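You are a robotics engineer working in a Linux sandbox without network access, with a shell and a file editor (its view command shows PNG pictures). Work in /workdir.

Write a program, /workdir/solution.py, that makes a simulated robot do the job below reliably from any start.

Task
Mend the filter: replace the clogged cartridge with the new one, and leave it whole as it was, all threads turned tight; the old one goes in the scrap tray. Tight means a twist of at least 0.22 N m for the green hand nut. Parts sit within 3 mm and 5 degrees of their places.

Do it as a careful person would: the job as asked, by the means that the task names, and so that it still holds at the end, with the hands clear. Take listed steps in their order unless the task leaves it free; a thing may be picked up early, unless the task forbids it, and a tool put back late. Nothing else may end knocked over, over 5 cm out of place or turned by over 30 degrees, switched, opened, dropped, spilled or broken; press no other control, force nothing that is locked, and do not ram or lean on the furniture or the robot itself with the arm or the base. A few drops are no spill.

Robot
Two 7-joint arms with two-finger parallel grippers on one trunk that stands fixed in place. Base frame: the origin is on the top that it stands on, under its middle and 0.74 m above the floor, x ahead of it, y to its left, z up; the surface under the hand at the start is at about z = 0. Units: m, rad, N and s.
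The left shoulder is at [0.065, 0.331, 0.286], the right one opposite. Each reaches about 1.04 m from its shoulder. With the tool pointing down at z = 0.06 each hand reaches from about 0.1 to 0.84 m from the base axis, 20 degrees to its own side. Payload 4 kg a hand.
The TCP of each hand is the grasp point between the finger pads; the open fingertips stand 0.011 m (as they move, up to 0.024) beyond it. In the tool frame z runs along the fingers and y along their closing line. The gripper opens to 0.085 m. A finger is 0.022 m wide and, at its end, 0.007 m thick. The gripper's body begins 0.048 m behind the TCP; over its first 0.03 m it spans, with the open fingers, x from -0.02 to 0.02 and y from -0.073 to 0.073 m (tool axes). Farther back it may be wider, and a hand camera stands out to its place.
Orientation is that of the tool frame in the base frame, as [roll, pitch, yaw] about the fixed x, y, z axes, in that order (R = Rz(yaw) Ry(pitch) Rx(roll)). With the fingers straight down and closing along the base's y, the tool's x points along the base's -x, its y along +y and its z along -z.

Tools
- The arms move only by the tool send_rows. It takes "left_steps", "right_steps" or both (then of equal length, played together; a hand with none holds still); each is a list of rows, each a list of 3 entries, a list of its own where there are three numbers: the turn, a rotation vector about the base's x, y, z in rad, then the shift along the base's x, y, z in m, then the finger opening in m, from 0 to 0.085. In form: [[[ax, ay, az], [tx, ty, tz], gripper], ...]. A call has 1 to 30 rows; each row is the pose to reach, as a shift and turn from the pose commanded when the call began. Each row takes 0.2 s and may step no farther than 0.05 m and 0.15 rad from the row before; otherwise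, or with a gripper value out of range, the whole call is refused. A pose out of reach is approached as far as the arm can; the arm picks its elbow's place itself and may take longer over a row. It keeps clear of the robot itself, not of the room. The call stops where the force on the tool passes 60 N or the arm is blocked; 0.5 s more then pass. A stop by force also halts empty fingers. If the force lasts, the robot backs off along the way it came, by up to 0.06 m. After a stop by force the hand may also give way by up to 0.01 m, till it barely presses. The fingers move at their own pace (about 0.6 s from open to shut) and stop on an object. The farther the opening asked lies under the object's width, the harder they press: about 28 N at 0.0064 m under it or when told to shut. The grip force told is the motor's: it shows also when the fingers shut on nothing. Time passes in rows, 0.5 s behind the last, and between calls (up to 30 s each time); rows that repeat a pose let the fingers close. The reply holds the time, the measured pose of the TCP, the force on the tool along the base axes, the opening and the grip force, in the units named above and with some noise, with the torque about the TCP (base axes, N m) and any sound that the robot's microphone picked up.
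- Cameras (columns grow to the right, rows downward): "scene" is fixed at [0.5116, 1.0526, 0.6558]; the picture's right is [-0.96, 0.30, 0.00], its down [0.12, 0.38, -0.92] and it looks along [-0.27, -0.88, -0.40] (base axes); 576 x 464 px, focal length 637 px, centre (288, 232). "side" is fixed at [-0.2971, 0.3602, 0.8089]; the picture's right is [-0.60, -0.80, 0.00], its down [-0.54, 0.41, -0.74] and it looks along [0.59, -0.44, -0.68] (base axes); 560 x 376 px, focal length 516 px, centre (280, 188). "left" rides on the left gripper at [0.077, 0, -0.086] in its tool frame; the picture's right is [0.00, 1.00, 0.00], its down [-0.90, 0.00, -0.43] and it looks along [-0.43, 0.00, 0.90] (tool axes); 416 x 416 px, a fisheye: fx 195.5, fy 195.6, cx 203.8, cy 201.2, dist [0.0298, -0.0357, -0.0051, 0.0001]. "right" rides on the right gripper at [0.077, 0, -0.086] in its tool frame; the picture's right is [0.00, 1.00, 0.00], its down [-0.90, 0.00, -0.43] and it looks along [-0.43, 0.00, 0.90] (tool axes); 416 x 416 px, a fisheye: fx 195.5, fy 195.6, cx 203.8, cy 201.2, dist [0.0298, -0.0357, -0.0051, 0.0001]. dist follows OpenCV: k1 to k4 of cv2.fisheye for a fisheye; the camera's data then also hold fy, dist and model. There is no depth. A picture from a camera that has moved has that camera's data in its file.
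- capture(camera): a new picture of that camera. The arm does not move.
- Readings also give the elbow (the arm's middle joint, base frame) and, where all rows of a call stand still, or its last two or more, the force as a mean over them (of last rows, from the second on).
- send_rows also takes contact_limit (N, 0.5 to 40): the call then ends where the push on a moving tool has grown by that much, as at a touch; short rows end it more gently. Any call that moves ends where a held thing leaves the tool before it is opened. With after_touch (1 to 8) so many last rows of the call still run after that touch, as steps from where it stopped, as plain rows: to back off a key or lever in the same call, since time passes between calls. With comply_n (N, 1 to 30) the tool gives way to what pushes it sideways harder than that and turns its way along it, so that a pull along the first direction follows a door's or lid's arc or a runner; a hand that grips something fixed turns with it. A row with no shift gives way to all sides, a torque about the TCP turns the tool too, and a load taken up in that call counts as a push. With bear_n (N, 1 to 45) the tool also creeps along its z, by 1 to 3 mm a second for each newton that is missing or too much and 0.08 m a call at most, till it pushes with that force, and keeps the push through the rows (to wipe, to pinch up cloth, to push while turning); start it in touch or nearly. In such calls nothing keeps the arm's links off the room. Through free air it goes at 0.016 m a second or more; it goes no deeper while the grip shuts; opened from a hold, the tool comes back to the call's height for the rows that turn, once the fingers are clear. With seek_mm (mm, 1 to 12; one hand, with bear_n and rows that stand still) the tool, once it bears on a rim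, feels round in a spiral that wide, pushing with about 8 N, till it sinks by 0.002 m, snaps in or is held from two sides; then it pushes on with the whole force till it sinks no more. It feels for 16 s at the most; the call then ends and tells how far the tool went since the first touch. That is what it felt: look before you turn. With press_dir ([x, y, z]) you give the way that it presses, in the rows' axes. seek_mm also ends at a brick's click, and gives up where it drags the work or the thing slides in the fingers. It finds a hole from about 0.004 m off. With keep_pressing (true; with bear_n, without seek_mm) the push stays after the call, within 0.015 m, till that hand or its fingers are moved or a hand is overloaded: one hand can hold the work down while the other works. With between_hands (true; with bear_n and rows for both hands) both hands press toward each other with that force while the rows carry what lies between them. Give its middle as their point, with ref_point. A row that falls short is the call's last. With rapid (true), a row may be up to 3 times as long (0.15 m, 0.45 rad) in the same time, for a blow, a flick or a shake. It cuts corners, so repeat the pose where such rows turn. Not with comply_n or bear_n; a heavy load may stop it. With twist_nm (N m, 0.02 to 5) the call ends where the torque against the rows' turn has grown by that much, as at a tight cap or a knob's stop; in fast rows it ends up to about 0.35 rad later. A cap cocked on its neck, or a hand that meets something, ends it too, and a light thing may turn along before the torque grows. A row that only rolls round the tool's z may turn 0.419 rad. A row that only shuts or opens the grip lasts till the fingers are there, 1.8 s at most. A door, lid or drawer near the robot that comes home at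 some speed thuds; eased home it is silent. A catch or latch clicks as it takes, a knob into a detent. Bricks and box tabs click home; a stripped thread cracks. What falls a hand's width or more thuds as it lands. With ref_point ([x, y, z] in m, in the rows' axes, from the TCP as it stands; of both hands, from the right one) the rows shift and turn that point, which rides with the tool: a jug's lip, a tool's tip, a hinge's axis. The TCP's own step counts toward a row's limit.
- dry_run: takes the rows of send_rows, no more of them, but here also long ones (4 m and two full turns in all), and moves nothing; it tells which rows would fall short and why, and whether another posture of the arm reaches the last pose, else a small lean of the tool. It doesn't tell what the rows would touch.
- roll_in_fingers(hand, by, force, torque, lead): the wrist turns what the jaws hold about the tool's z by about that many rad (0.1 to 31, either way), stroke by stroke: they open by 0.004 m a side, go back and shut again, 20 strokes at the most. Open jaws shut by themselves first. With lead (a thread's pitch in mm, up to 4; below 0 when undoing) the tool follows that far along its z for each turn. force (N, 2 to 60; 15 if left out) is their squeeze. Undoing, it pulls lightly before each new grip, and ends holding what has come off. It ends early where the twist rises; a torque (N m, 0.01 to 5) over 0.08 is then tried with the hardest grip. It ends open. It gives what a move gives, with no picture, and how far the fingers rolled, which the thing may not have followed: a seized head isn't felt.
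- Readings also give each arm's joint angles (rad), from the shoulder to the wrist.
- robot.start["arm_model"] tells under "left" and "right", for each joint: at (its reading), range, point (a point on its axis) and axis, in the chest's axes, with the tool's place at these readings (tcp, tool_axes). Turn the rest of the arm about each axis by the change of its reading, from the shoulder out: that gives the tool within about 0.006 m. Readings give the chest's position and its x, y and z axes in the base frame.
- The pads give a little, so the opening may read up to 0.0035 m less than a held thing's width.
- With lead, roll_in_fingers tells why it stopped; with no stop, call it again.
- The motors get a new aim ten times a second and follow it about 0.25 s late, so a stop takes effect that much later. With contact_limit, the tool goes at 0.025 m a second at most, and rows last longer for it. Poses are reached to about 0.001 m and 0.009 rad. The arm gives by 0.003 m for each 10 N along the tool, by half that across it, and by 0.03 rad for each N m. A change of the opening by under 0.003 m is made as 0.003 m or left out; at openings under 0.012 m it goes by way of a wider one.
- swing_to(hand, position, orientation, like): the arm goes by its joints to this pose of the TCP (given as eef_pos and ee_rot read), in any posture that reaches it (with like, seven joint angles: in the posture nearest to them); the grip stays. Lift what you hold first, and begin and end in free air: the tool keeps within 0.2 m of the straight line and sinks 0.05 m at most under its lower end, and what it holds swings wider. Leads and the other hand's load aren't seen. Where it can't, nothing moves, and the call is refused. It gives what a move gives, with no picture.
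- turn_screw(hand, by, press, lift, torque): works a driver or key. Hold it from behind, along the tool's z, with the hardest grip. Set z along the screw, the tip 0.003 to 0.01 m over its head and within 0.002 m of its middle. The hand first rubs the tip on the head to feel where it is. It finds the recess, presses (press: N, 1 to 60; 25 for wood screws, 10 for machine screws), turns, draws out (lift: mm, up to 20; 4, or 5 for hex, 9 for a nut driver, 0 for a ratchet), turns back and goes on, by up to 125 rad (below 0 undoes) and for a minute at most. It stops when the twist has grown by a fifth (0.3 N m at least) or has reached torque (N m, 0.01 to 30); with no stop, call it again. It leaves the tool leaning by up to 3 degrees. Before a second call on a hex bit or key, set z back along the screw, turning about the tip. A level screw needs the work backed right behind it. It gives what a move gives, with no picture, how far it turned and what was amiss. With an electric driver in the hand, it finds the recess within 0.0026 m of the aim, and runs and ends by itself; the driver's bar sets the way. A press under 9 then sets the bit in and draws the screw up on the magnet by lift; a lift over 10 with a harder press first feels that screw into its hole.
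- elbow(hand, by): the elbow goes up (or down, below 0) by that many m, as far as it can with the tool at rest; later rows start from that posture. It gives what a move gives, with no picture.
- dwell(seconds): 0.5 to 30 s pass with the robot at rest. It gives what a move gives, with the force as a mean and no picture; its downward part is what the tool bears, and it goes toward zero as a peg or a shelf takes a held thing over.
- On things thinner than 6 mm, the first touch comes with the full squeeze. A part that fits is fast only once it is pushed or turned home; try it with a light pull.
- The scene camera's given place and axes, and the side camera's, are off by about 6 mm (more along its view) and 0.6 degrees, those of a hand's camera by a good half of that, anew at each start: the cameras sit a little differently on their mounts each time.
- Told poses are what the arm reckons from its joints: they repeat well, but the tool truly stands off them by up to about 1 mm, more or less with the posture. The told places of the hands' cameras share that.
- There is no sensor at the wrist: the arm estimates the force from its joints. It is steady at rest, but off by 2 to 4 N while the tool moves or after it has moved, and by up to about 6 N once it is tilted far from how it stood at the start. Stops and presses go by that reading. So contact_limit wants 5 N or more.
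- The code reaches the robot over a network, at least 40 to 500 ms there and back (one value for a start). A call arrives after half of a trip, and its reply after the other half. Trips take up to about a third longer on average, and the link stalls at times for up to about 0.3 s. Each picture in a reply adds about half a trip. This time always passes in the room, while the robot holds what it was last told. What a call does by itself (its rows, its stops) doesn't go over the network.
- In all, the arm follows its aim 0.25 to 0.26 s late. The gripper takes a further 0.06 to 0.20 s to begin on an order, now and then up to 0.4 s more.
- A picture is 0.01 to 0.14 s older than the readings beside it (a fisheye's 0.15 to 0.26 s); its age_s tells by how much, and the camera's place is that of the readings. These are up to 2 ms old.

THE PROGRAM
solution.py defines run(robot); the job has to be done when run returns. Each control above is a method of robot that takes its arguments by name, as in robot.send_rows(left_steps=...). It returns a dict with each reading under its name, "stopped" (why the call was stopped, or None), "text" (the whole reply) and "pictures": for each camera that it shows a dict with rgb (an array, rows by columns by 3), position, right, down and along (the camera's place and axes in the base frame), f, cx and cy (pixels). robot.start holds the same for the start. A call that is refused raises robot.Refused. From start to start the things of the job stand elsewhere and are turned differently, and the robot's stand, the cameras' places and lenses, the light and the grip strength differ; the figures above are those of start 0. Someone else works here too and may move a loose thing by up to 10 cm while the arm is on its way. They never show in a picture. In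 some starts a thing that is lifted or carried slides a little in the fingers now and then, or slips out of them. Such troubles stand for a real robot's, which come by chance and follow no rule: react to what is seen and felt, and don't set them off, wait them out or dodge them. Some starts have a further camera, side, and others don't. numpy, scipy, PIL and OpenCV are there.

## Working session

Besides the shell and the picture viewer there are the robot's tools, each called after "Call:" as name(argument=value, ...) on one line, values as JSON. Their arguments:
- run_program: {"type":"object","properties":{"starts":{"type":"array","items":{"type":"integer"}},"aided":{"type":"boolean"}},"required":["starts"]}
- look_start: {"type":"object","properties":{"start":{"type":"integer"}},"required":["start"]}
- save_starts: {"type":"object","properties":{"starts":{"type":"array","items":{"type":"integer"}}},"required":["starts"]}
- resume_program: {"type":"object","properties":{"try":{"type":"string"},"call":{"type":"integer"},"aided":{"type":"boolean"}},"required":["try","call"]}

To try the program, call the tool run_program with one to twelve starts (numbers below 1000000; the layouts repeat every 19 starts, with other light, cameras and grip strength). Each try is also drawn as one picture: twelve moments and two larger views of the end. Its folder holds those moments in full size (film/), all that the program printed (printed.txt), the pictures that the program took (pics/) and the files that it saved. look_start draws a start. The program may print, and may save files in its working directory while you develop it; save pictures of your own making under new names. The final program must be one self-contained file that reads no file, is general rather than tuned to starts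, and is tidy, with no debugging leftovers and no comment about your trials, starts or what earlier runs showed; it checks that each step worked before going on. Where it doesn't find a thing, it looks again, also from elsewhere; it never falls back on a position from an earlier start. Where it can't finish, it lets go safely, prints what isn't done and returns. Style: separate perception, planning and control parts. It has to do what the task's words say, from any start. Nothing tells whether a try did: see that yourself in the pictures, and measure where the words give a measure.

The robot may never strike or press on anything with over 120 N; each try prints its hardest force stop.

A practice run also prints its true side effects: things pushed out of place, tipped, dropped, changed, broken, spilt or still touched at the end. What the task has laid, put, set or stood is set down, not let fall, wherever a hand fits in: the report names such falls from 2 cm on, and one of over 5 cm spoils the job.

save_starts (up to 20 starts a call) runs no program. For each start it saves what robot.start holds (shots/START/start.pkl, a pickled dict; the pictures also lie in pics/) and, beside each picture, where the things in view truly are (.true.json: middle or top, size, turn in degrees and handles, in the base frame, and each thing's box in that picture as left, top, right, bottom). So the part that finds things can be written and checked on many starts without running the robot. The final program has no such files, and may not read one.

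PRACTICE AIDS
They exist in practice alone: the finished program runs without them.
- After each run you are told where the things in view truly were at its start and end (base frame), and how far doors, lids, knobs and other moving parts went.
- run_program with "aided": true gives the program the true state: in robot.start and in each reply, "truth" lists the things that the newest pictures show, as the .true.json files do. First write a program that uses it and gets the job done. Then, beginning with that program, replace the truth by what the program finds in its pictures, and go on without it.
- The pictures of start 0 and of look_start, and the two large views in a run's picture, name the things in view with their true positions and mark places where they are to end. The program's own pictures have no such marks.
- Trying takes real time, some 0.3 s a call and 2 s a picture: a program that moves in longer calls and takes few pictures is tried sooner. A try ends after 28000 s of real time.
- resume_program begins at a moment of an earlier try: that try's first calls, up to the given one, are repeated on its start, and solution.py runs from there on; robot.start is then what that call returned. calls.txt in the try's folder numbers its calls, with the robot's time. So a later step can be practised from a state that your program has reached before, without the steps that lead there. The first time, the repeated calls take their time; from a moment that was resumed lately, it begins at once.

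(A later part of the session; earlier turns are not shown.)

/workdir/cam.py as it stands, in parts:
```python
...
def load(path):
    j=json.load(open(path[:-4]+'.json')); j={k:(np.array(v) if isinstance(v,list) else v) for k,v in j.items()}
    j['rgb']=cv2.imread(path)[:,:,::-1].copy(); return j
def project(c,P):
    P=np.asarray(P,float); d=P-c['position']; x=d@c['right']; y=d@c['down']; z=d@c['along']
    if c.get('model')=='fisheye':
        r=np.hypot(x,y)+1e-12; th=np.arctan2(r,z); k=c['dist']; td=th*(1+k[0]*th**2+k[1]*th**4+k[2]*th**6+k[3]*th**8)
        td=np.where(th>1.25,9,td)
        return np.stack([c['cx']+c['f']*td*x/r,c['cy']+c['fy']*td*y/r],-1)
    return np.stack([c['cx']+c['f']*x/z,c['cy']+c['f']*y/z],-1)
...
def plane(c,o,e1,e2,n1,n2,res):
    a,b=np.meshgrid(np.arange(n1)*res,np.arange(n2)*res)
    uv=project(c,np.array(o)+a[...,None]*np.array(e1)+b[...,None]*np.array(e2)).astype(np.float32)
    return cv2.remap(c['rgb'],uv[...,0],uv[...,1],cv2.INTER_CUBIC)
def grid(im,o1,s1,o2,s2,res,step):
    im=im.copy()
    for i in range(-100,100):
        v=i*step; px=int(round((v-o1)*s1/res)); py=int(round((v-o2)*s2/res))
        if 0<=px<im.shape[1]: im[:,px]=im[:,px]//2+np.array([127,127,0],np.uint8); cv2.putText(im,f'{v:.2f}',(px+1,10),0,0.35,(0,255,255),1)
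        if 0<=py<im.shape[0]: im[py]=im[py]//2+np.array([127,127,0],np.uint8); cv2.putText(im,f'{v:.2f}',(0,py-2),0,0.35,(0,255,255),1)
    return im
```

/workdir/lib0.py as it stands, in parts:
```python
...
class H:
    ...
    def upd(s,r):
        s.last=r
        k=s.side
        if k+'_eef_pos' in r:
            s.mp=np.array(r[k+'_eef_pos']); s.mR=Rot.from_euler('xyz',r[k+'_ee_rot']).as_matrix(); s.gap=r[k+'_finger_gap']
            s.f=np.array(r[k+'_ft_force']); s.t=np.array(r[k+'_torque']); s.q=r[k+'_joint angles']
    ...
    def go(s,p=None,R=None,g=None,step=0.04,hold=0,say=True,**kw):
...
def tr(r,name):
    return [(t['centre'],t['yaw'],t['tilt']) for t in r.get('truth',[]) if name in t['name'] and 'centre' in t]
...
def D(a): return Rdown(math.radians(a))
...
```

Call:
resume_program(try="004_start0", call=34, aided=true)

```text
start 0: the program ran to its end; ended at 256 s after 70 calls; force stops 1, the hardest at 60 N; side effects: none; picture: runs/008_start0/film.png
truly, at the start (base frame, m): new cartridge middle [0.27, 0.208, 0.048], turned 124.0 degrees; filter bell middle [0.189, 0.07, 0.101], turned -90.0 degrees; clamp yoke middle [0.189, 0.07, 0.146], turned -90.0 degrees; green hand nut middle [0.189, 0.126, 0.165], turned -90.0 degrees; green hand nut middle [0.189, 0.014, 0.165], turned -90.0 degrees; scrap tray top [0.178, -0.125, 0.004], turned 79.0 degrees; filter leaflet middle [0.483, 0.132, 0.133], turned -82.0 degrees; scrap tray middle [0.178, -0.125, 0.018], turned -101.0 degrees
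truly, at the end (base frame, m): new cartridge middle [0.27, 0.208, 0.048], turned 124.0 degrees; filter bell middle [0.189, 0.07, 0.101], turned -90.0 degrees; clamp yoke middle [0.189, 0.07, 0.146], turned -90.0 degrees; green hand nut middle [0.189, 0.126, 0.165], turned 103.0 degrees; green hand nut middle [0.189, 0.014, 0.165], turned -90.0 degrees; scrap tray top [0.178, -0.125, 0.004], turned 79.0 degrees; filter leaflet middle [0.483, 0.132, 0.133], turned -82.0 degrees; scrap tray middle [0.178, -0.125, 0.018], turned -101.0 degrees
6, 0.165], 115.0, 0)]
go left t 233.9 p [0.1889 0.1265 0.1783] yaw 175.3 gap 0.0304 gf 16.7 F [-0.5 -0.4  0.1] T [0.05 0.15 0.  ] q [0.094, 0.106, -0.965, 2.278, 0.124, 0.812, -1.061] stop None
[([0.189, 0.126, 0.165], 115.0, 0)]
roll left t 234.7 p [0.1889 0.1264 0.1783] yaw -179.1 gap 0.0304 gf 16.6 F [-2.1  0.1  0.2] T [-0.06 -0.05 -0.07] q [0.11, 0.103, -0.946, 2.278, 0.119, 0.812, -1.152] stop None
go left t 236.2 p [0.189  0.1264 0.1783] yaw -178.9 gap 0.0304 gf 16.9 F [-1.4  0.8  0.6] T [-0.04 -0.15 -0.08] q [0.11, 0.103, -0.946, 2.278, 0.117, 0.812, -1.154] stop None
[([0.189, 0.126, 0.165], 121.0, 0)]
go left t 238.4 p [0.1889 0.1264 0.1783] yaw 179.0 gap 0.0304 gf 16.3 F [-1.1  0.1  0.4] T [-0.04  0.    0.05] q [0.105, 0.103, -0.951, 2.279, 0.119, 0.81, -1.121] stop None
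[([0.189, 0.126, 0.165], 119.0, 0)]
go left t 240.7 p [0.1889 0.1265 0.1783] yaw 176.6 gap 0.0304 gf 16.0 F [-1.9 -0.3  0.2] T [ 0.   -0.12  0.09] q [0.099, 0.103, -0.956, 2.279, 0.119, 0.81, -1.077] stop None
[([0.189, 0.126, 0.165], 117.0, 0)]
go left t 243.0 p [0.189  0.1265 0.1782] yaw 174.3 gap 0.0304 gf 16.4 F [-2.   1.2  1.1] T [-0.03 -0.41 -0.03] q [0.096, 0.105, -0.962, 2.278, 0.12, 0.812, -1.04] stop None
[([0.189, 0.126, 0.165], 114.0, 0)]
go left t 245.3 p [0.189  0.1265 0.1782] yaw 172.1 gap 0.0304 gf 16.4 F [-2.1  1.   0.4] T [-0.09 -0.36 -0.2 ] q [0.089, 0.105, -0.967, 2.279, 0.12, 0.81, -1.0] stop None
[([0.189, 0.126, 0.165], 112.0, 0)]
go left t 247.6 p [0.189  0.1265 0.1782] yaw 169.9 gap 0.0304 gf 16.0 F [-0.7  0.2  0. ] T [-0.05 -0.03  0.16] q [0.086, 0.105, -0.972, 2.279, 0.122, 0.81, -0.963] stop None
[([0.189, 0.126, 0.165], 110.0, 0)]
go left t 249.8 p [0.189  0.1265 0.1782] yaw 167.7 gap 0.0304 gf 16.5 F [-1.4  1.   0.4] T [-0.07 -0.21  0.07] q [0.082, 0.105, -0.977, 2.279, 0.124, 0.81, -0.927] stop None
[([0.189, 0.126, 0.165], 108.0, 0)]
go left t 252.1 p [0.189  0.1266 0.1782] yaw 165.5 gap 0.0304 gf 16.8 F [ 0.   0.3 -0.4] T [-0.05  0.12  0.07] q [0.075, 0.105, -0.983, 2.279, 0.124, 0.808, -0.888] stop None
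[([0.189, 0.126, 0.165], 106.0, 0)]
go left t 254.4 p [0.189  0.1266 0.1782] yaw 162.8 gap 0.0304 gf 16.9 F [-0.8  0.8  0.6] T [-0.06 -0.14 -0.19] q [0.07, 0.106, -0.99, 2.279, 0.127, 0.81, -0.845] stop None
[([0.189, 0.126, 0.165], 103.0, 0)]
go left t 256.2 p [0.189  0.1266 0.1782] yaw 162.8 gap 0.0448 gf 0.1 F [-0.5  1.2  0.7] T [-0.14 -0.09 -0.13] q [0.07, 0.106, -0.99, 2.279, 0.127, 0.81, -0.845] stop None
[([0.189, 0.126, 0.165], 103.0, 0)]
```

```bash
cd /workdir; cat runs/008_start0/printed.txt | sed 's/ q \[.*\] stop/ stop/' | cut -c1-250 | head -64; tail -2 runs/008_start0/calls.txt
```

```text
go left t 117.7 p [0.1888 0.126  0.2099] yaw -92.3 gap 0.0308 gf 21.0 F [-1.1  0.3 -0.9] T [-0.03 -0.02  0.05] stop None
nut (6, 0) z 0.1971 dxy [ 6.5 -0.4] [-0.5 -1.   0.5] True 120.1 [([0.195, 0.126, 0.181], 147.0, 0)]
nut (4, 0) z 0.197 dxy [3.6 0.5] [-1.   0.8  0.5] True 123.2 [([0.193, 0.126, 0.181], 147.0, 0)]
nut (0, 3) z 0.1972 dxy [0.  2.9] [-1.2  0.5  1.2] True 126.2 [([0.189, 0.129, 0.181], 147.0, 0)]
nut (2, 0) z 0.1957 dxy [1.3 0. ] [-0.6  1.4  1.2] True 129.3 [([0.19, 0.126, 0.179], 147.0, 0)]
nut (0, -1) z 0.1888 dxy [0.3 0. ] [-1.1  0.3  0.7] True 132.7 [([0.189, 0.126, 0.172], 147.0, 0)]
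nut (0, 0) z 0.1905 dxy [0.4 0.5] [-0.9  0.6  0.1] True 135.9 [([0.189, 0.126, 0.172], 148.0, 0)]
roll left t 138.9 p [0.1892 0.1264 0.19  ] yaw 168.2 gap 0.0304 gf 21.1 F [-0.2  4.5  6.4] T [ 0.05 -0.01 -0.01] stop None
[([0.189, 0.126, 0.172], 48.0, 0)]
go left t 140.2 p [0.1891 0.1264 0.1901] yaw 168.2 gap 0.0304 gf 20.9 F [  2.2  -0.4 -10.7] T [ 0.06 -0.04 -0.03] stop None
roll left t 142.8 p [0.1891 0.1263 0.1897] yaw 68.5 gap 0.0304 gf 20.7 F [0.7 4.6 4.5] T [-0.14  0.04  0.06] stop None
[([0.189, 0.126, 0.172], -51.0, 0)]
go left t 144.0 p [0.1891 0.1263 0.1897] yaw 68.5 gap 0.0304 gf 21.1 F [ 0.9  1.8 -7.9] T [-0.03  0.02  0.09] stop None
roll left t 147.1 p [0.1893 0.126  0.1894] yaw -31.4 gap 0.0304 gf 21.0 F [0.9 3.6 2. ] T [-0.21 -0.04 -0.01] stop None
[([0.189, 0.126, 0.171], -151.0, 0)]
go left t 148.3 p [0.1893 0.126  0.1894] yaw -31.6 gap 0.0304 gf 20.8 F [ 1.5  3.9 -7. ] T [-0.24  0.   -0.03] stop None
roll left t 154.3 p [0.1884 0.1258 0.1886] yaw -91.6 gap 0.0448 gf 0.1 F [-0.4  0.6 -0.2] T [-0.14  0.02  0.03] stop None
roll left t 160.2 p [0.1895 0.1261 0.1875] yaw -31.7 gap 0.0304 gf 21.8 F [0.8 1.4 0.2] T [ 0.01 -0.27 -0.05] stop None
[([0.189, 0.126, 0.17], -92.0, 0)]
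roll left t 166.4 p [0.1883 0.1257 0.1871] yaw -91.8 gap 0.0448 gf 0.0 F [-0.9 -0.4  1. ] T [ 0.09 -0.02 -0.06] stop None
roll left t 173.2 p [0.1899 0.126  0.1862] yaw -31.9 gap 0.0304 gf 21.6 F [1.8 2.9 0. ] T [-0.01 -0.06 -0.03] stop None
[([0.189, 0.126, 0.169], -32.0, 0)]
roll left t 179.5 p [0.1893 0.1263 0.1857] yaw -91.7 gap 0.0448 gf 0.0 F [-0.8  0.5  0.3] T [-0.08 -0.13 -0.09] stop None
roll left t 187.6 p [0.1896 0.1263 0.1845] yaw -31.9 gap 0.0304 gf 21.7 F [ 1.   3.9 -0.7] T [-0.11  0.13  0.02] stop None
[([0.189, 0.126, 0.168], 28.0, 0)]
roll left t 194.3 p [0.1886 0.1255 0.1837] yaw -91.6 gap 0.0448 gf 0.0 F [-0.3  0.9 -0.2] T [-0.14  0.03  0.04] stop None
roll left t 199.6 p [0.1901 0.1257 0.1826] yaw -31.8 gap 0.0304 gf 19.5 F [ 2.   1.6 -0.1] T [-0.05 -0.06  0.05] stop None
[([0.189, 0.126, 0.167], 88.0, 0)]
roll left t 205.6 p [0.189  0.1261 0.1819] yaw -91.6 gap 0.0448 gf 0.1 F [-0.2 -0.4 -0.4] T [0.06 0.07 0.04] stop None
roll left t 211.0 p [0.1897 0.1262 0.1808] yaw -32.0 gap 0.0304 gf 16.9 F [0.6 3.8 0.8] T [-0.04 -0.39 -0.12] stop None
[([0.189, 0.126, 0.166], 148.0, 0)]
roll left t 217.2 p [0.1889 0.1261 0.1803] yaw -91.7 gap 0.0448 gf 0.1 F [-0.5  0.5  0.4] T [ 0.03 -0.02 -0.05] stop None
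roll left t 223.1 p [0.1895 0.1262 0.1794] yaw -32.0 gap 0.0304 gf 16.7 F [-1.1  5.3 -0.1] T [-0.12 -0.33  0.06] stop None
[([0.189, 0.126, 0.165], -152.0, 0)]
roll left t 229.2 p [0.1887 0.1261 0.1786] yaw -91.8 gap 0.0448 gf 0.1 F [-1.7  1.1  0.5] T [-0.16 -0.19  0.02] stop None
roll left t 232.2 p [0.1889 0.1265 0.1783] yaw 175.0 gap 0.0304 gf 15.8 F [-0.6  0.6  0.2] T [ 0.07 -0.05 -0.07] stop stopped in row 6 (left hand): the torque grew by the amount asked; the commanded pose is now the measured one
[([0.189, 0.126, 0.165], 115.0, 0)]
go left t 233.9 p [0.1889 0.1265 0.1783] yaw 175.3 gap 0.0304 gf 16.7 F [-0.5 -0.4  0.1] T [0.05 0.15 0.  ] stop None
[([0.189, 0.126, 0.165], 115.0, 0)]
roll left t 234.7 p [0.1889 0.1264 0.1783] yaw -179.1 gap 0.0304 gf 16.6 F [-2.1  0.1  0.2] T [-0.06 -0.05 -0.07] stop None
go left t 236.2 p [0.189  0.1264 0.1783] yaw -178.9 gap 0.0304 gf 16.9 F [-1.4  0.8  0.6] T [-0.04 -0.15 -0.08] stop None
[([0.189, 0.126, 0.165], 121.0, 0)]
go left t 238.4 p [0.1889 0.1264 0.1783] yaw 179.0 gap 0.0304 gf 16.3 F [-1.1  0.1  0.4] T [-0.04  0.    0.05] stop None
[([0.189, 0.126, 0.165], 119.0, 0)]
go left t 240.7 p [0.1889 0.1265 0.1783] yaw 176.6 gap 0.0304 gf 16.0 F [-1.9 -0.3  0.2] T [ 0.   -0.12  0.09] stop None
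[([0.189, 0.126, 0.165], 117.0, 0)]
go left t 243.0 p [0.189  0.1265 0.1782] yaw 174.3 gap 0.0304 gf 16.4 F [-2.   1.2  1.1] T [-0.03 -0.41 -0.03] stop None
[([0.189, 0.126, 0.165], 114.0, 0)]
go left t 245.3 p [0.189  0.1265 0.1782] yaw 172.1 gap 0.0304 gf 16.4 F [-2.1  1.   0.4] T [-0.09 -0.36 -0.2 ] stop None
[([0.189, 0.126, 0.165], 112.0, 0)]
go left t 247.6 p [0.189  0.1265 0.1782] yaw 169.9 gap 0.0304 gf 16.0 F [-0.7  0.2  0. ] T [-0.05 -0.03  0.16] stop None
[([0.189, 0.126, 0.165], 110.0, 0)]
go left t 249.8 p [0.189  0.1265 0.1782] yaw 167.7 gap 0.0304 gf 16.5 F [-1.4  1.   0.4] T [-0.07 -0.21  0.07] stop None
[([0.189, 0.126, 0.165], 108.0, 0)]
go left t 252.1 p [0.189  0.1266 0.1782] yaw 165.5 gap 0.0304 gf 16.8 F [ 0.   0.3 -0.4] T [-0.05  0.12  0.07] stop None
[([0.189, 0.126, 0.165], 106.0, 0)]
go left t 254.4 p [0.189  0.1266 0.1782] yaw 162.8 gap 0.0304 gf 16.9 F [-0.8  0.8  0.6] T [-0.06 -0.14 -0.19] stop None
[([0.189, 0.126, 0.165], 103.0, 0)]
go left t 256.2 p [0.189  0.1266 0.1782] yaw 162.8 gap 0.0448 gf 0.1 F [-0.5  1.2  0.7] T [-0.14 -0.09 -0.13] stop None
[([0.189, 0.126, 0.165], 103.0, 0)]
103 254.4 s send_rows
104 256.2 s send_rows
```

```bash
cd /workdir && cat > exp7.py <<'E'
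def run(robot):
    L=H(robot,'left'); L.g=0.025; L.R=D(162.8)
    def show(tag):
        print(tag,'yaw',round(math.degrees(math.atan2(-L.mR[1,0],-L.mR[0,0])),1),'q7',L.q[6],'gap',L.gap,L.last['left_gripper_force'],'F',L.f,'T',L.t,tr(L.last,'nut')[:1],[l for l in L.last['text'].split('\n') if 'sound' in l or 'hear' in l])
    L.go(g=0.0,hold=2); show('shut')
    for i in range(3):
        r=robot.dwell(seconds=1); L.upd(r); show('dwell')
    for i in range(40):
        n=1
        rows=[[[0,0,-0.14],[0,0,0],0.0]]*4
        r=robot.send_rows(left_steps=rows); L.upd(r); show('step')
        if L.q[6]>2.8: break
    r=robot.dwell(seconds=1); L.upd(r); show('dwell')
E
cat lib0.py exp7.py > solution.py
```

```text
(no output)
```

Call:
resume_program(try="008_start0", call=103, aided=true)

```text
start 0: the program ran to its end; ended at 317 s after 41 calls; force stops 1, the hardest at 60 N; side effects: fh nut0 is still touched; picture: runs/009_start0/film.png
truly, at the start (base frame, m): new cartridge middle [0.27, 0.208, 0.048], turned 124.0 degrees; filter bell middle [0.189, 0.07, 0.101], turned -90.0 degrees; clamp yoke middle [0.189, 0.07, 0.146], turned -90.0 degrees; green hand nut middle [0.189, 0.126, 0.165], turned -90.0 degrees; green hand nut middle [0.189, 0.014, 0.165], turned -90.0 degrees; scrap tray top [0.178, -0.125, 0.004], turned 79.0 degrees; filter leaflet middle [0.483, 0.132, 0.133], turned -82.0 degrees; scrap tray middle [0.178, -0.125, 0.018], turned -101.0 degrees
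truly, at the end (base frame, m): new cartridge middle [0.27, 0.208, 0.048], turned 124.0 degrees; filter bell middle [0.189, 0.07, 0.101], turned -90.0 degrees; clamp yoke middle [0.189, 0.07, 0.146], turned -90.0 degrees; green hand nut middle [0.189, 0.126, 0.165], turned 58.0 degrees; green hand nut middle [0.189, 0.014, 0.165], turned -90.0 degrees; scrap tray top [0.178, -0.125, 0.004], turned 79.0 degrees; filter leaflet middle [0.483, 0.132, 0.133], turned -82.0 degrees; scrap tray middle [0.178, -0.125, 0.018], turned -101.0 degrees
[([0.189, 0.126, 0.165], 61.0, 0)] []
step yaw 27.1 q7 0.941 gap 0.0352 28.2 F [1.6 2.  2. ] T [0.31 0.03 0.22] [([0.189, 0.126, 0.165], 61.0, 0)] []
step yaw 18.6 q7 1.033 gap 0.0344 27.8 F [-3.1  0.5  0.4] T [-0.2  -0.16  0.17] [([0.189, 0.126, 0.165], 61.0, 0)] []
step yaw 10.2 q7 1.126 gap 0.0328 27.4 F [-2.2  0.6 -0.2] T [-0.39 -0.39 -0.02] [([0.189, 0.126, 0.165], 61.0, 0)] []
step yaw 2.2 q7 1.215 gap 0.0308 25.0 F [ 0.4 -0.8  0.4] T [-0.09 -0.34 -0.06] [([0.189, 0.126, 0.165], 61.0, 0)] []
step yaw -4.3 q7 1.288 gap 0.0316 27.3 F [-1.1 -0.4  0.2] T [ 0.38 -0.17  0.76] [([0.189, 0.126, 0.165], 60.0, 0)] []
step yaw -12.9 q7 1.389 gap 0.0336 27.2 F [-1.9 -1.4  1. ] T [ 0.32 -0.29  0.4 ] [([0.189, 0.126, 0.165], 60.0, 0)] []
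step yaw -20.8 q7 1.478 gap 0.0348 28.2 F [-1.7  1.5 -0.4] T [-0.5  -0.1   0.37] [([0.189, 0.126, 0.165], 60.0, 0)] []
step yaw -29.1 q7 1.578 gap 0.0352 28.1 F [-1.1  0.8  0.1] T [ 0.22 -0.29  0.37] [([0.189, 0.126, 0.165], 60.0, 0)] []
step yaw -37.4 q7 1.677 gap 0.0348 28.0 F [ 2.2 -1.   0.8] T [ 0.31 -0.25  0.06] [([0.189, 0.126, 0.165], 60.0, 0)] []
step yaw -45.8 q7 1.778 gap 0.034 27.5 F [ 0.1  2.1 -0.7] T [ 0.45 -0.26  0.01] [([0.189, 0.126, 0.165], 60.0, 0)] []
step yaw -53.7 q7 1.88 gap 0.0324 23.8 F [0.7 4.9 2.2] T [ 0.1  -0.07  0.02] [([0.189, 0.126, 0.165], 60.0, 0)] []
step yaw -60.9 q7 1.972 gap 0.0304 26.3 F [1.2 5.7 1.1] T [-0.47  0.08  0.36] [([0.189, 0.126, 0.165], 60.0, 0)] []
step yaw -68.7 q7 2.073 gap 0.0324 27.2 F [ 1.4 -0.2 -0.6] T [ 0.08 -0.5   0.67] [([0.189, 0.126, 0.165], 59.0, 0)] []
step yaw -76.7 q7 2.182 gap 0.034 27.7 F [1.8 4.7 0.4] T [-0.31 -0.08  0.68] [([0.189, 0.126, 0.165], 59.0, 0)] []
step yaw -84.9 q7 2.286 gap 0.0348 27.6 F [1.4 1.3 0.2] T [-0.3  -0.39  0.4 ] [([0.189, 0.126, 0.165], 59.0, 0)] []
step yaw -93.1 q7 2.402 gap 0.0352 27.4 F [1.2 3.4 1.5] T [-0.07 -0.07  0.35] [([0.189, 0.126, 0.165], 59.0, 0)] []
step yaw -101.5 q7 2.51 gap 0.0344 27.6 F [ 3.5 -0.1 -0.7] T [-0.14 -0.09  0.32] [([0.189, 0.126, 0.165], 59.0, 0)] []
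step yaw -109.9 q7 2.627 gap 0.0332 27.8 F [4.8 4.3 0.7] T [-0.46  0.    0.27] [([0.189, 0.126, 0.165], 59.0, 0)] []
step yaw -118.4 q7 2.737 gap 0.0312 23.7 F [2.  0.9 1.9] T [-0.34 -0.44  0.03] [([0.189, 0.126, 0.165], 59.0, 0)] []
step yaw -124.8 q7 2.827 gap 0.0316 24.1 F [2.5 4.  0.6] T [-0.62 -0.24  0.6 ] [([0.189, 0.126, 0.165], 59.0, 0)] []
dwell yaw -125.2 q7 2.833 gap 0.0316 24.4 F [2.  3.2 0.4] T [-0.62 -0.27  0.47] [([0.189, 0.126, 0.165], 58.0, 0)] []
```

```bash
cd /workdir; cat runs/009_start0/printed.txt | cut -c1-200 | head -24; tail -2 runs/009_start0/calls.txt
```

```text
go left t 255.6 p [0.1887 0.1266 0.1784] yaw 162.8 gap 0.0304 gf 27.4 F [ 0.1 -0.6  0.6] T [-0.09  0.23 -0.08] q [0.07, 0.106, -0.99, 2.279, 0.126, 0.81, -0.845] stop None
shut yaw 162.8 q7 -0.845 gap 0.0304 27.4 F [ 0.1 -0.6  0.6] T [-0.09  0.23 -0.08] [([0.189, 0.126, 0.165], 103.0, 0)] []
dwell yaw 162.8 q7 -0.845 gap 0.0304 27.3 F [-1.3  2.3  5.4] T [-0.09 -0.33 -0.09] [([0.189, 0.126, 0.165], 103.0, 0)] []
dwell yaw 162.8 q7 -0.845 gap 0.0304 28.0 F [ 0.   1.  -0.2] T [-0.31  0.25  0.04] [([0.189, 0.126, 0.165], 103.0, 0)] []
dwell yaw 162.8 q7 -0.843 gap 0.0304 27.1 F [-0.3  2.1  1.7] T [-0.14 -0.09 -0.04] [([0.189, 0.126, 0.165], 103.0, 0)] []
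step yaw 155.0 q7 -0.71 gap 0.0304 27.2 F [ 0.8 -1.3 -0.3] T [ 0.32  0.05 -0.39] [([0.189, 0.126, 0.165], 95.0, 0)] []
step yaw 147.0 q7 -0.578 gap 0.0304 27.1 F [-0.8  0.9  1.8] T [ 0.19 -0.14 -0.19] [([0.189, 0.126, 0.165], 87.0, 0)] []
step yaw 139.2 q7 -0.45 gap 0.0304 26.7 F [0.4 0.2 1.1] T [-0.34  0.07  0.44] [([0.189, 0.126, 0.165], 80.0, 0)] []
step yaw 131.5 q7 -0.342 gap 0.0308 26.7 F [ 0.5 -2.1  0.1] T [-0.06  0.36  0.24] [([0.189, 0.126, 0.165], 72.0, 0)] []
step yaw 123.5 q7 -0.213 gap 0.0308 27.5 F [-3.4  0.5  4.7] T [-0.14 -0.56  0.55] [([0.189, 0.126, 0.165], 65.0, 0)] []
step yaw 115.6 q7 -0.098 gap 0.0324 27.9 F [ 0.7  1.  -0.2] T [0.07 0.26 0.41] [([0.189, 0.126, 0.165], 62.0, 0)] []
step yaw 107.4 q7 0.019 gap 0.034 26.9 F [ 3.3  0.2 -2.6] T [0.13 0.4  0.32] [([0.189, 0.126, 0.165], 62.0, 0)] []
step yaw 99.3 q7 0.143 gap 0.0348 28.1 F [ 2.3 -0.4 -0.4] T [-0.24 -0.3   0.52] [([0.189, 0.126, 0.165], 62.0, 0)] []
step yaw 91.0 q7 0.248 gap 0.0352 27.6 F [ 0.7 -0.3 -0.1] T [-0.18  0.19  0.23] [([0.189, 0.126, 0.165], 62.0, 0)] []
step yaw 82.7 q7 0.354 gap 0.0348 27.6 F [-0.3  3.3  3. ] T [-0.04 -0.27 -0.01] [([0.189, 0.126, 0.165], 62.0, 0)] []
step yaw 74.8 q7 0.443 gap 0.0336 26.4 F [ 1.3 -1.7  0.9] T [-0.28  0.33  0.19] [([0.189, 0.126, 0.165], 62.0, 0)] []
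step yaw 66.1 q7 0.538 gap 0.0316 27.7 F [-1.2  1.   0.3] T [-0.02 -0.26 -0.01] [([0.189, 0.126, 0.165], 62.0, 0)] []
step yaw 59.7 q7 0.609 gap 0.0308 24.9 F [0.6 2.3 0.6] T [-0.3  -0.26  0.63] [([0.189, 0.126, 0.165], 61.0, 0)] []
step yaw 51.3 q7 0.691 gap 0.0328 28.1 F [-3.3  1.3  0. ] T [-0.52 -0.19  0.56] [([0.189, 0.126, 0.165], 61.0, 0)] []
step yaw 43.2 q7 0.777 gap 0.0344 27.9 F [2.7 2.2 1.6] T [0.32 0.2  0.48] [([0.189, 0.126, 0.165], 61.0, 0)] []
step yaw 35.1 q7 0.857 gap 0.0352 27.5 F [-1.   1.6  2.4] T [-0.18 -0.21  0.44] [([0.189, 0.126, 0.165], 61.0, 0)] []
step yaw 27.1 q7 0.941 gap 0.0352 28.2 F [1.6 2.  2. ] T [0.31 0.03 0.22] [([0.189, 0.126, 0.165], 61.0, 0)] []
step yaw 18.6 q7 1.033 gap 0.0344 27.8 F [-3.1  0.5  0.4] T [-0.2  -0.16  0.17] [([0.189, 0.126, 0.165], 61.0, 0)] []
step yaw 10.2 q7 1.126 gap 0.0328 27.4 F [-2.2  0.6 -0.2] T [-0.39 -0.39 -0.02] [([0.189, 0.126, 0.165], 61.0, 0)] []
143 314.9 s send_rows
144 316.5 s dwell
```

```bash
cd /workdir && python3 -c "
from cam import *
ims=[]
for f in ['shots/8/pics/000_left.png','shots/17/pics/000_left.png','shots/17/pics/000_right.png','shots/9/pics/000_left.png','runs/002_start0/pics/020_left.png','runs/002_start0/pics/028_left.png']:
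    c=load(f)
    m=plane(c,[0.6,0.5,0],[0,-1,0],[-1,0,0],500,400,0.002); ims.append(grid(m,0.5,-1,0.6,-1,0.002,0.1))
cv2.imwrite('v/t.png',np.vstack([np.hstack(ims[:3]),np.hstack(ims[3:])])[:,:,::-1])
"
```

```text
(no output)
```

View /workdir/v/t.png

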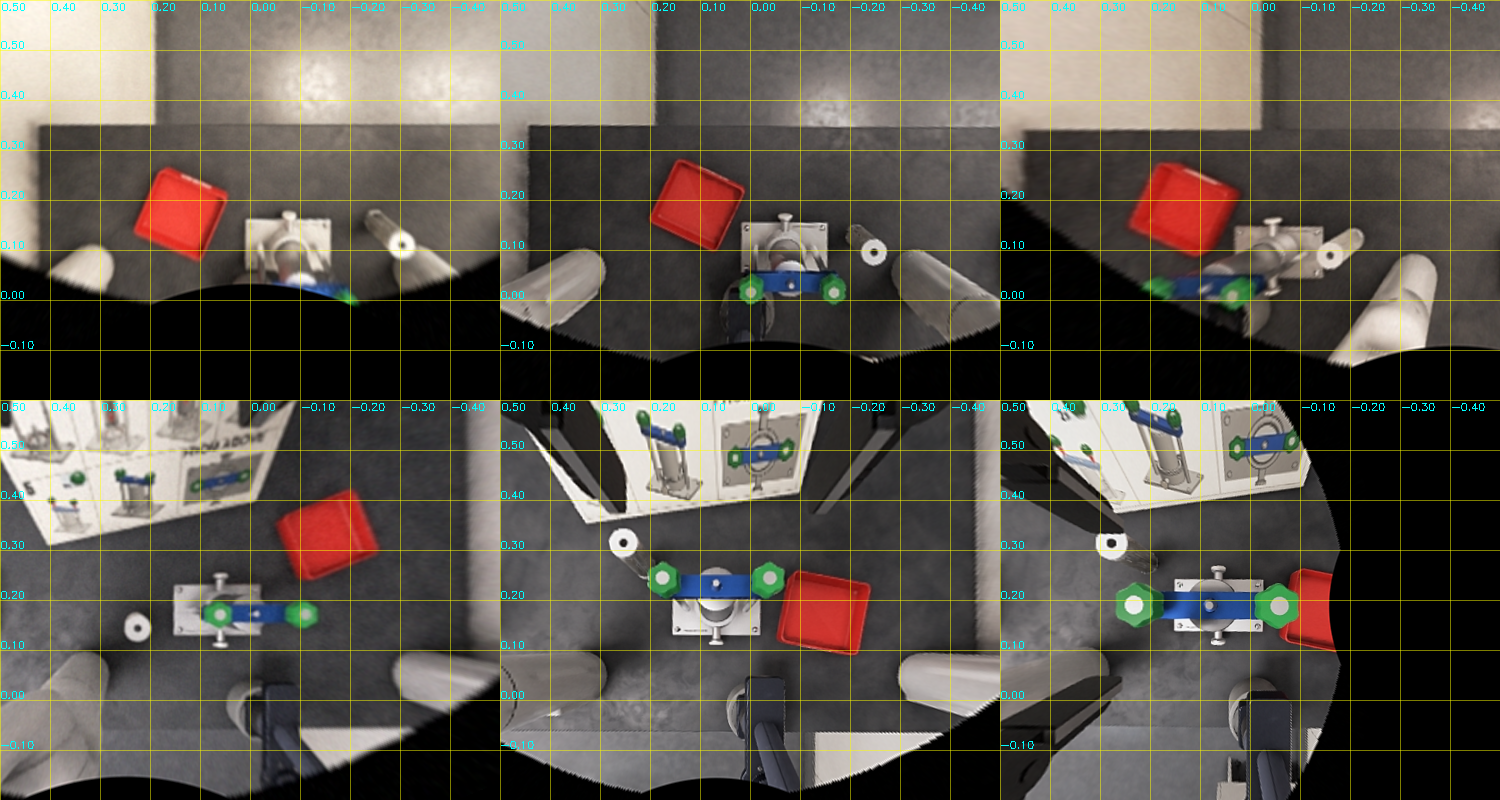

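```bash
mkdir -p /workdir/src && cd /workdir && cat > proto1.py <<'E'
from cam import *
from scipy.optimize import least_squares
from scipy.spatial.transform import Rotation as Rot
from scipy.ndimage import gaussian_filter1d
def sample(c,ch,P):
    uv=project(c,P).astype(np.float32)
    return cv2.remap(ch,uv[...,0],uv[...,1],cv2.INTER_CUBIC)
def ring(c,ch,centre,radius,reach):
    a=np.linspace(0,2*np.pi,72,endpoint=False); u=np.stack([np.cos(a),np.sin(a),0*a],1)
    centre=np.array(centre,float)
    for it in range(3):
        dr=np.linspace(-reach,reach,41)
        pr=sample(c,ch,centre+(radius+dr)[None,:,None]*u[:,None,:])
        sl=-gaussian_filter1d(pr,2,axis=1,order=1)
        w=np.clip(sl-0.5*sl.max(1,keepdims=True),0,None)+1e-12
        d=(w*dr).sum(1)/w.sum(1)
        A=np.c_[u[:,:2],np.ones(72)]; k=np.ones(72)
        for j in range(5):
            s=np.linalg.lstsq(A*k[:,None],d*k,rcond=None)[0]; e=d-A@s; k=1/np.sqrt(1+(e/0.0003)**2)
        centre[:2]+=s[:2]; radius+=s[2]
    return centre,radius,np.median(abs(e))
def green(c):
    f=c['rgb'].astype(np.float32); return f[...,1]-0.5*(f[...,0]+f[...,2])
obs=[]
for f in ['000','020','022','024','028','032']:
    c=load(f'runs/002_start0/pics/{f}_left.png')
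    for i,y in enumerate((0.126,0.014)):
        p,r,e=ring(c,-green(c),[0.189,y,0.178],0.007,0.005)
        p,r,e=ring(c,-green(c),p,r,0.003)
        print(f,i,(p*1000).round(2),round(r*1000,2),round(e*1000,3))
        obs.append((c,i,project(c,p)))
def corr(c,x):
    A=np.stack([c['right'],c['down'],c['along']],1); c=dict(c); c['position']=c['position']+A@x[:3]; B=A@Rot.from_rotvec(x[3:6]).as_matrix()
    c['right'],c['down'],c['along']=B.T; return c
def res(x):
    r=[(project(corr(c,x),[*x[6+2*i:8+2*i],0.178])-uv)/0.4 for c,i,uv in obs]
    return np.r_[np.concatenate(r),x[:3]/0.003,x[3:6]/0.006]
s=least_squares(res,np.r_[np.zeros(6),0.189,0.126,0.189,0.014],x_scale=0.001)
print((s.x*1000).round(2)); print((res(s.x)*0.4).round(2)); print(np.sqrt(np.diag(np.linalg.inv(s.jac.T@s.jac))).round(5))
E
python3 proto1.py
```

```text
000 0 [178.95 123.2  178.  ] 7.09 0.067
000 1 [184.96  11.81 178.  ] 10.52 0.869
020 0 [184.1 127.2 178. ] 7.3 0.071
020 1 [183.95  11.33 178.  ] 7.23 0.079
022 0 [186.04 129.03 178.  ] 7.51 0.077
022 1 [185.81  10.39 178.  ] 7.49 0.069
024 0 [186.11 126.1  178.  ] 7.55 0.046
024 1 [185.64   7.27 178.  ] 7.51 0.096
028 0 [189.95 124.48 178.  ] 7.64 0.043
028 1 [189.08   5.35 178.  ] 7.54 0.029
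032 0 [191.1  128.32 178.  ] 7.55 0.057
032 1 [190.61   9.49 178.  ] 7.56 0.092
[  1.22   2.96   7.97  -0.49  -1.39  -0.36 188.48 127.08 188.27  14.02]
[ 0.86  1.3  -1.1  -1.79  0.48  0.21  0.11  0.12 -0.26 -0.33 -0.22 -0.39
 -0.17  0.12 -0.21  0.25  0.53 -0.01 -0.5   0.56  0.2   0.01  0.21 -0.21
  0.16  0.39  1.06 -0.03 -0.09 -0.02]
[0.00037 0.00044 0.00056 0.00272 0.00235 0.00215 0.00016 0.00015 0.0003
 0.00041]
```

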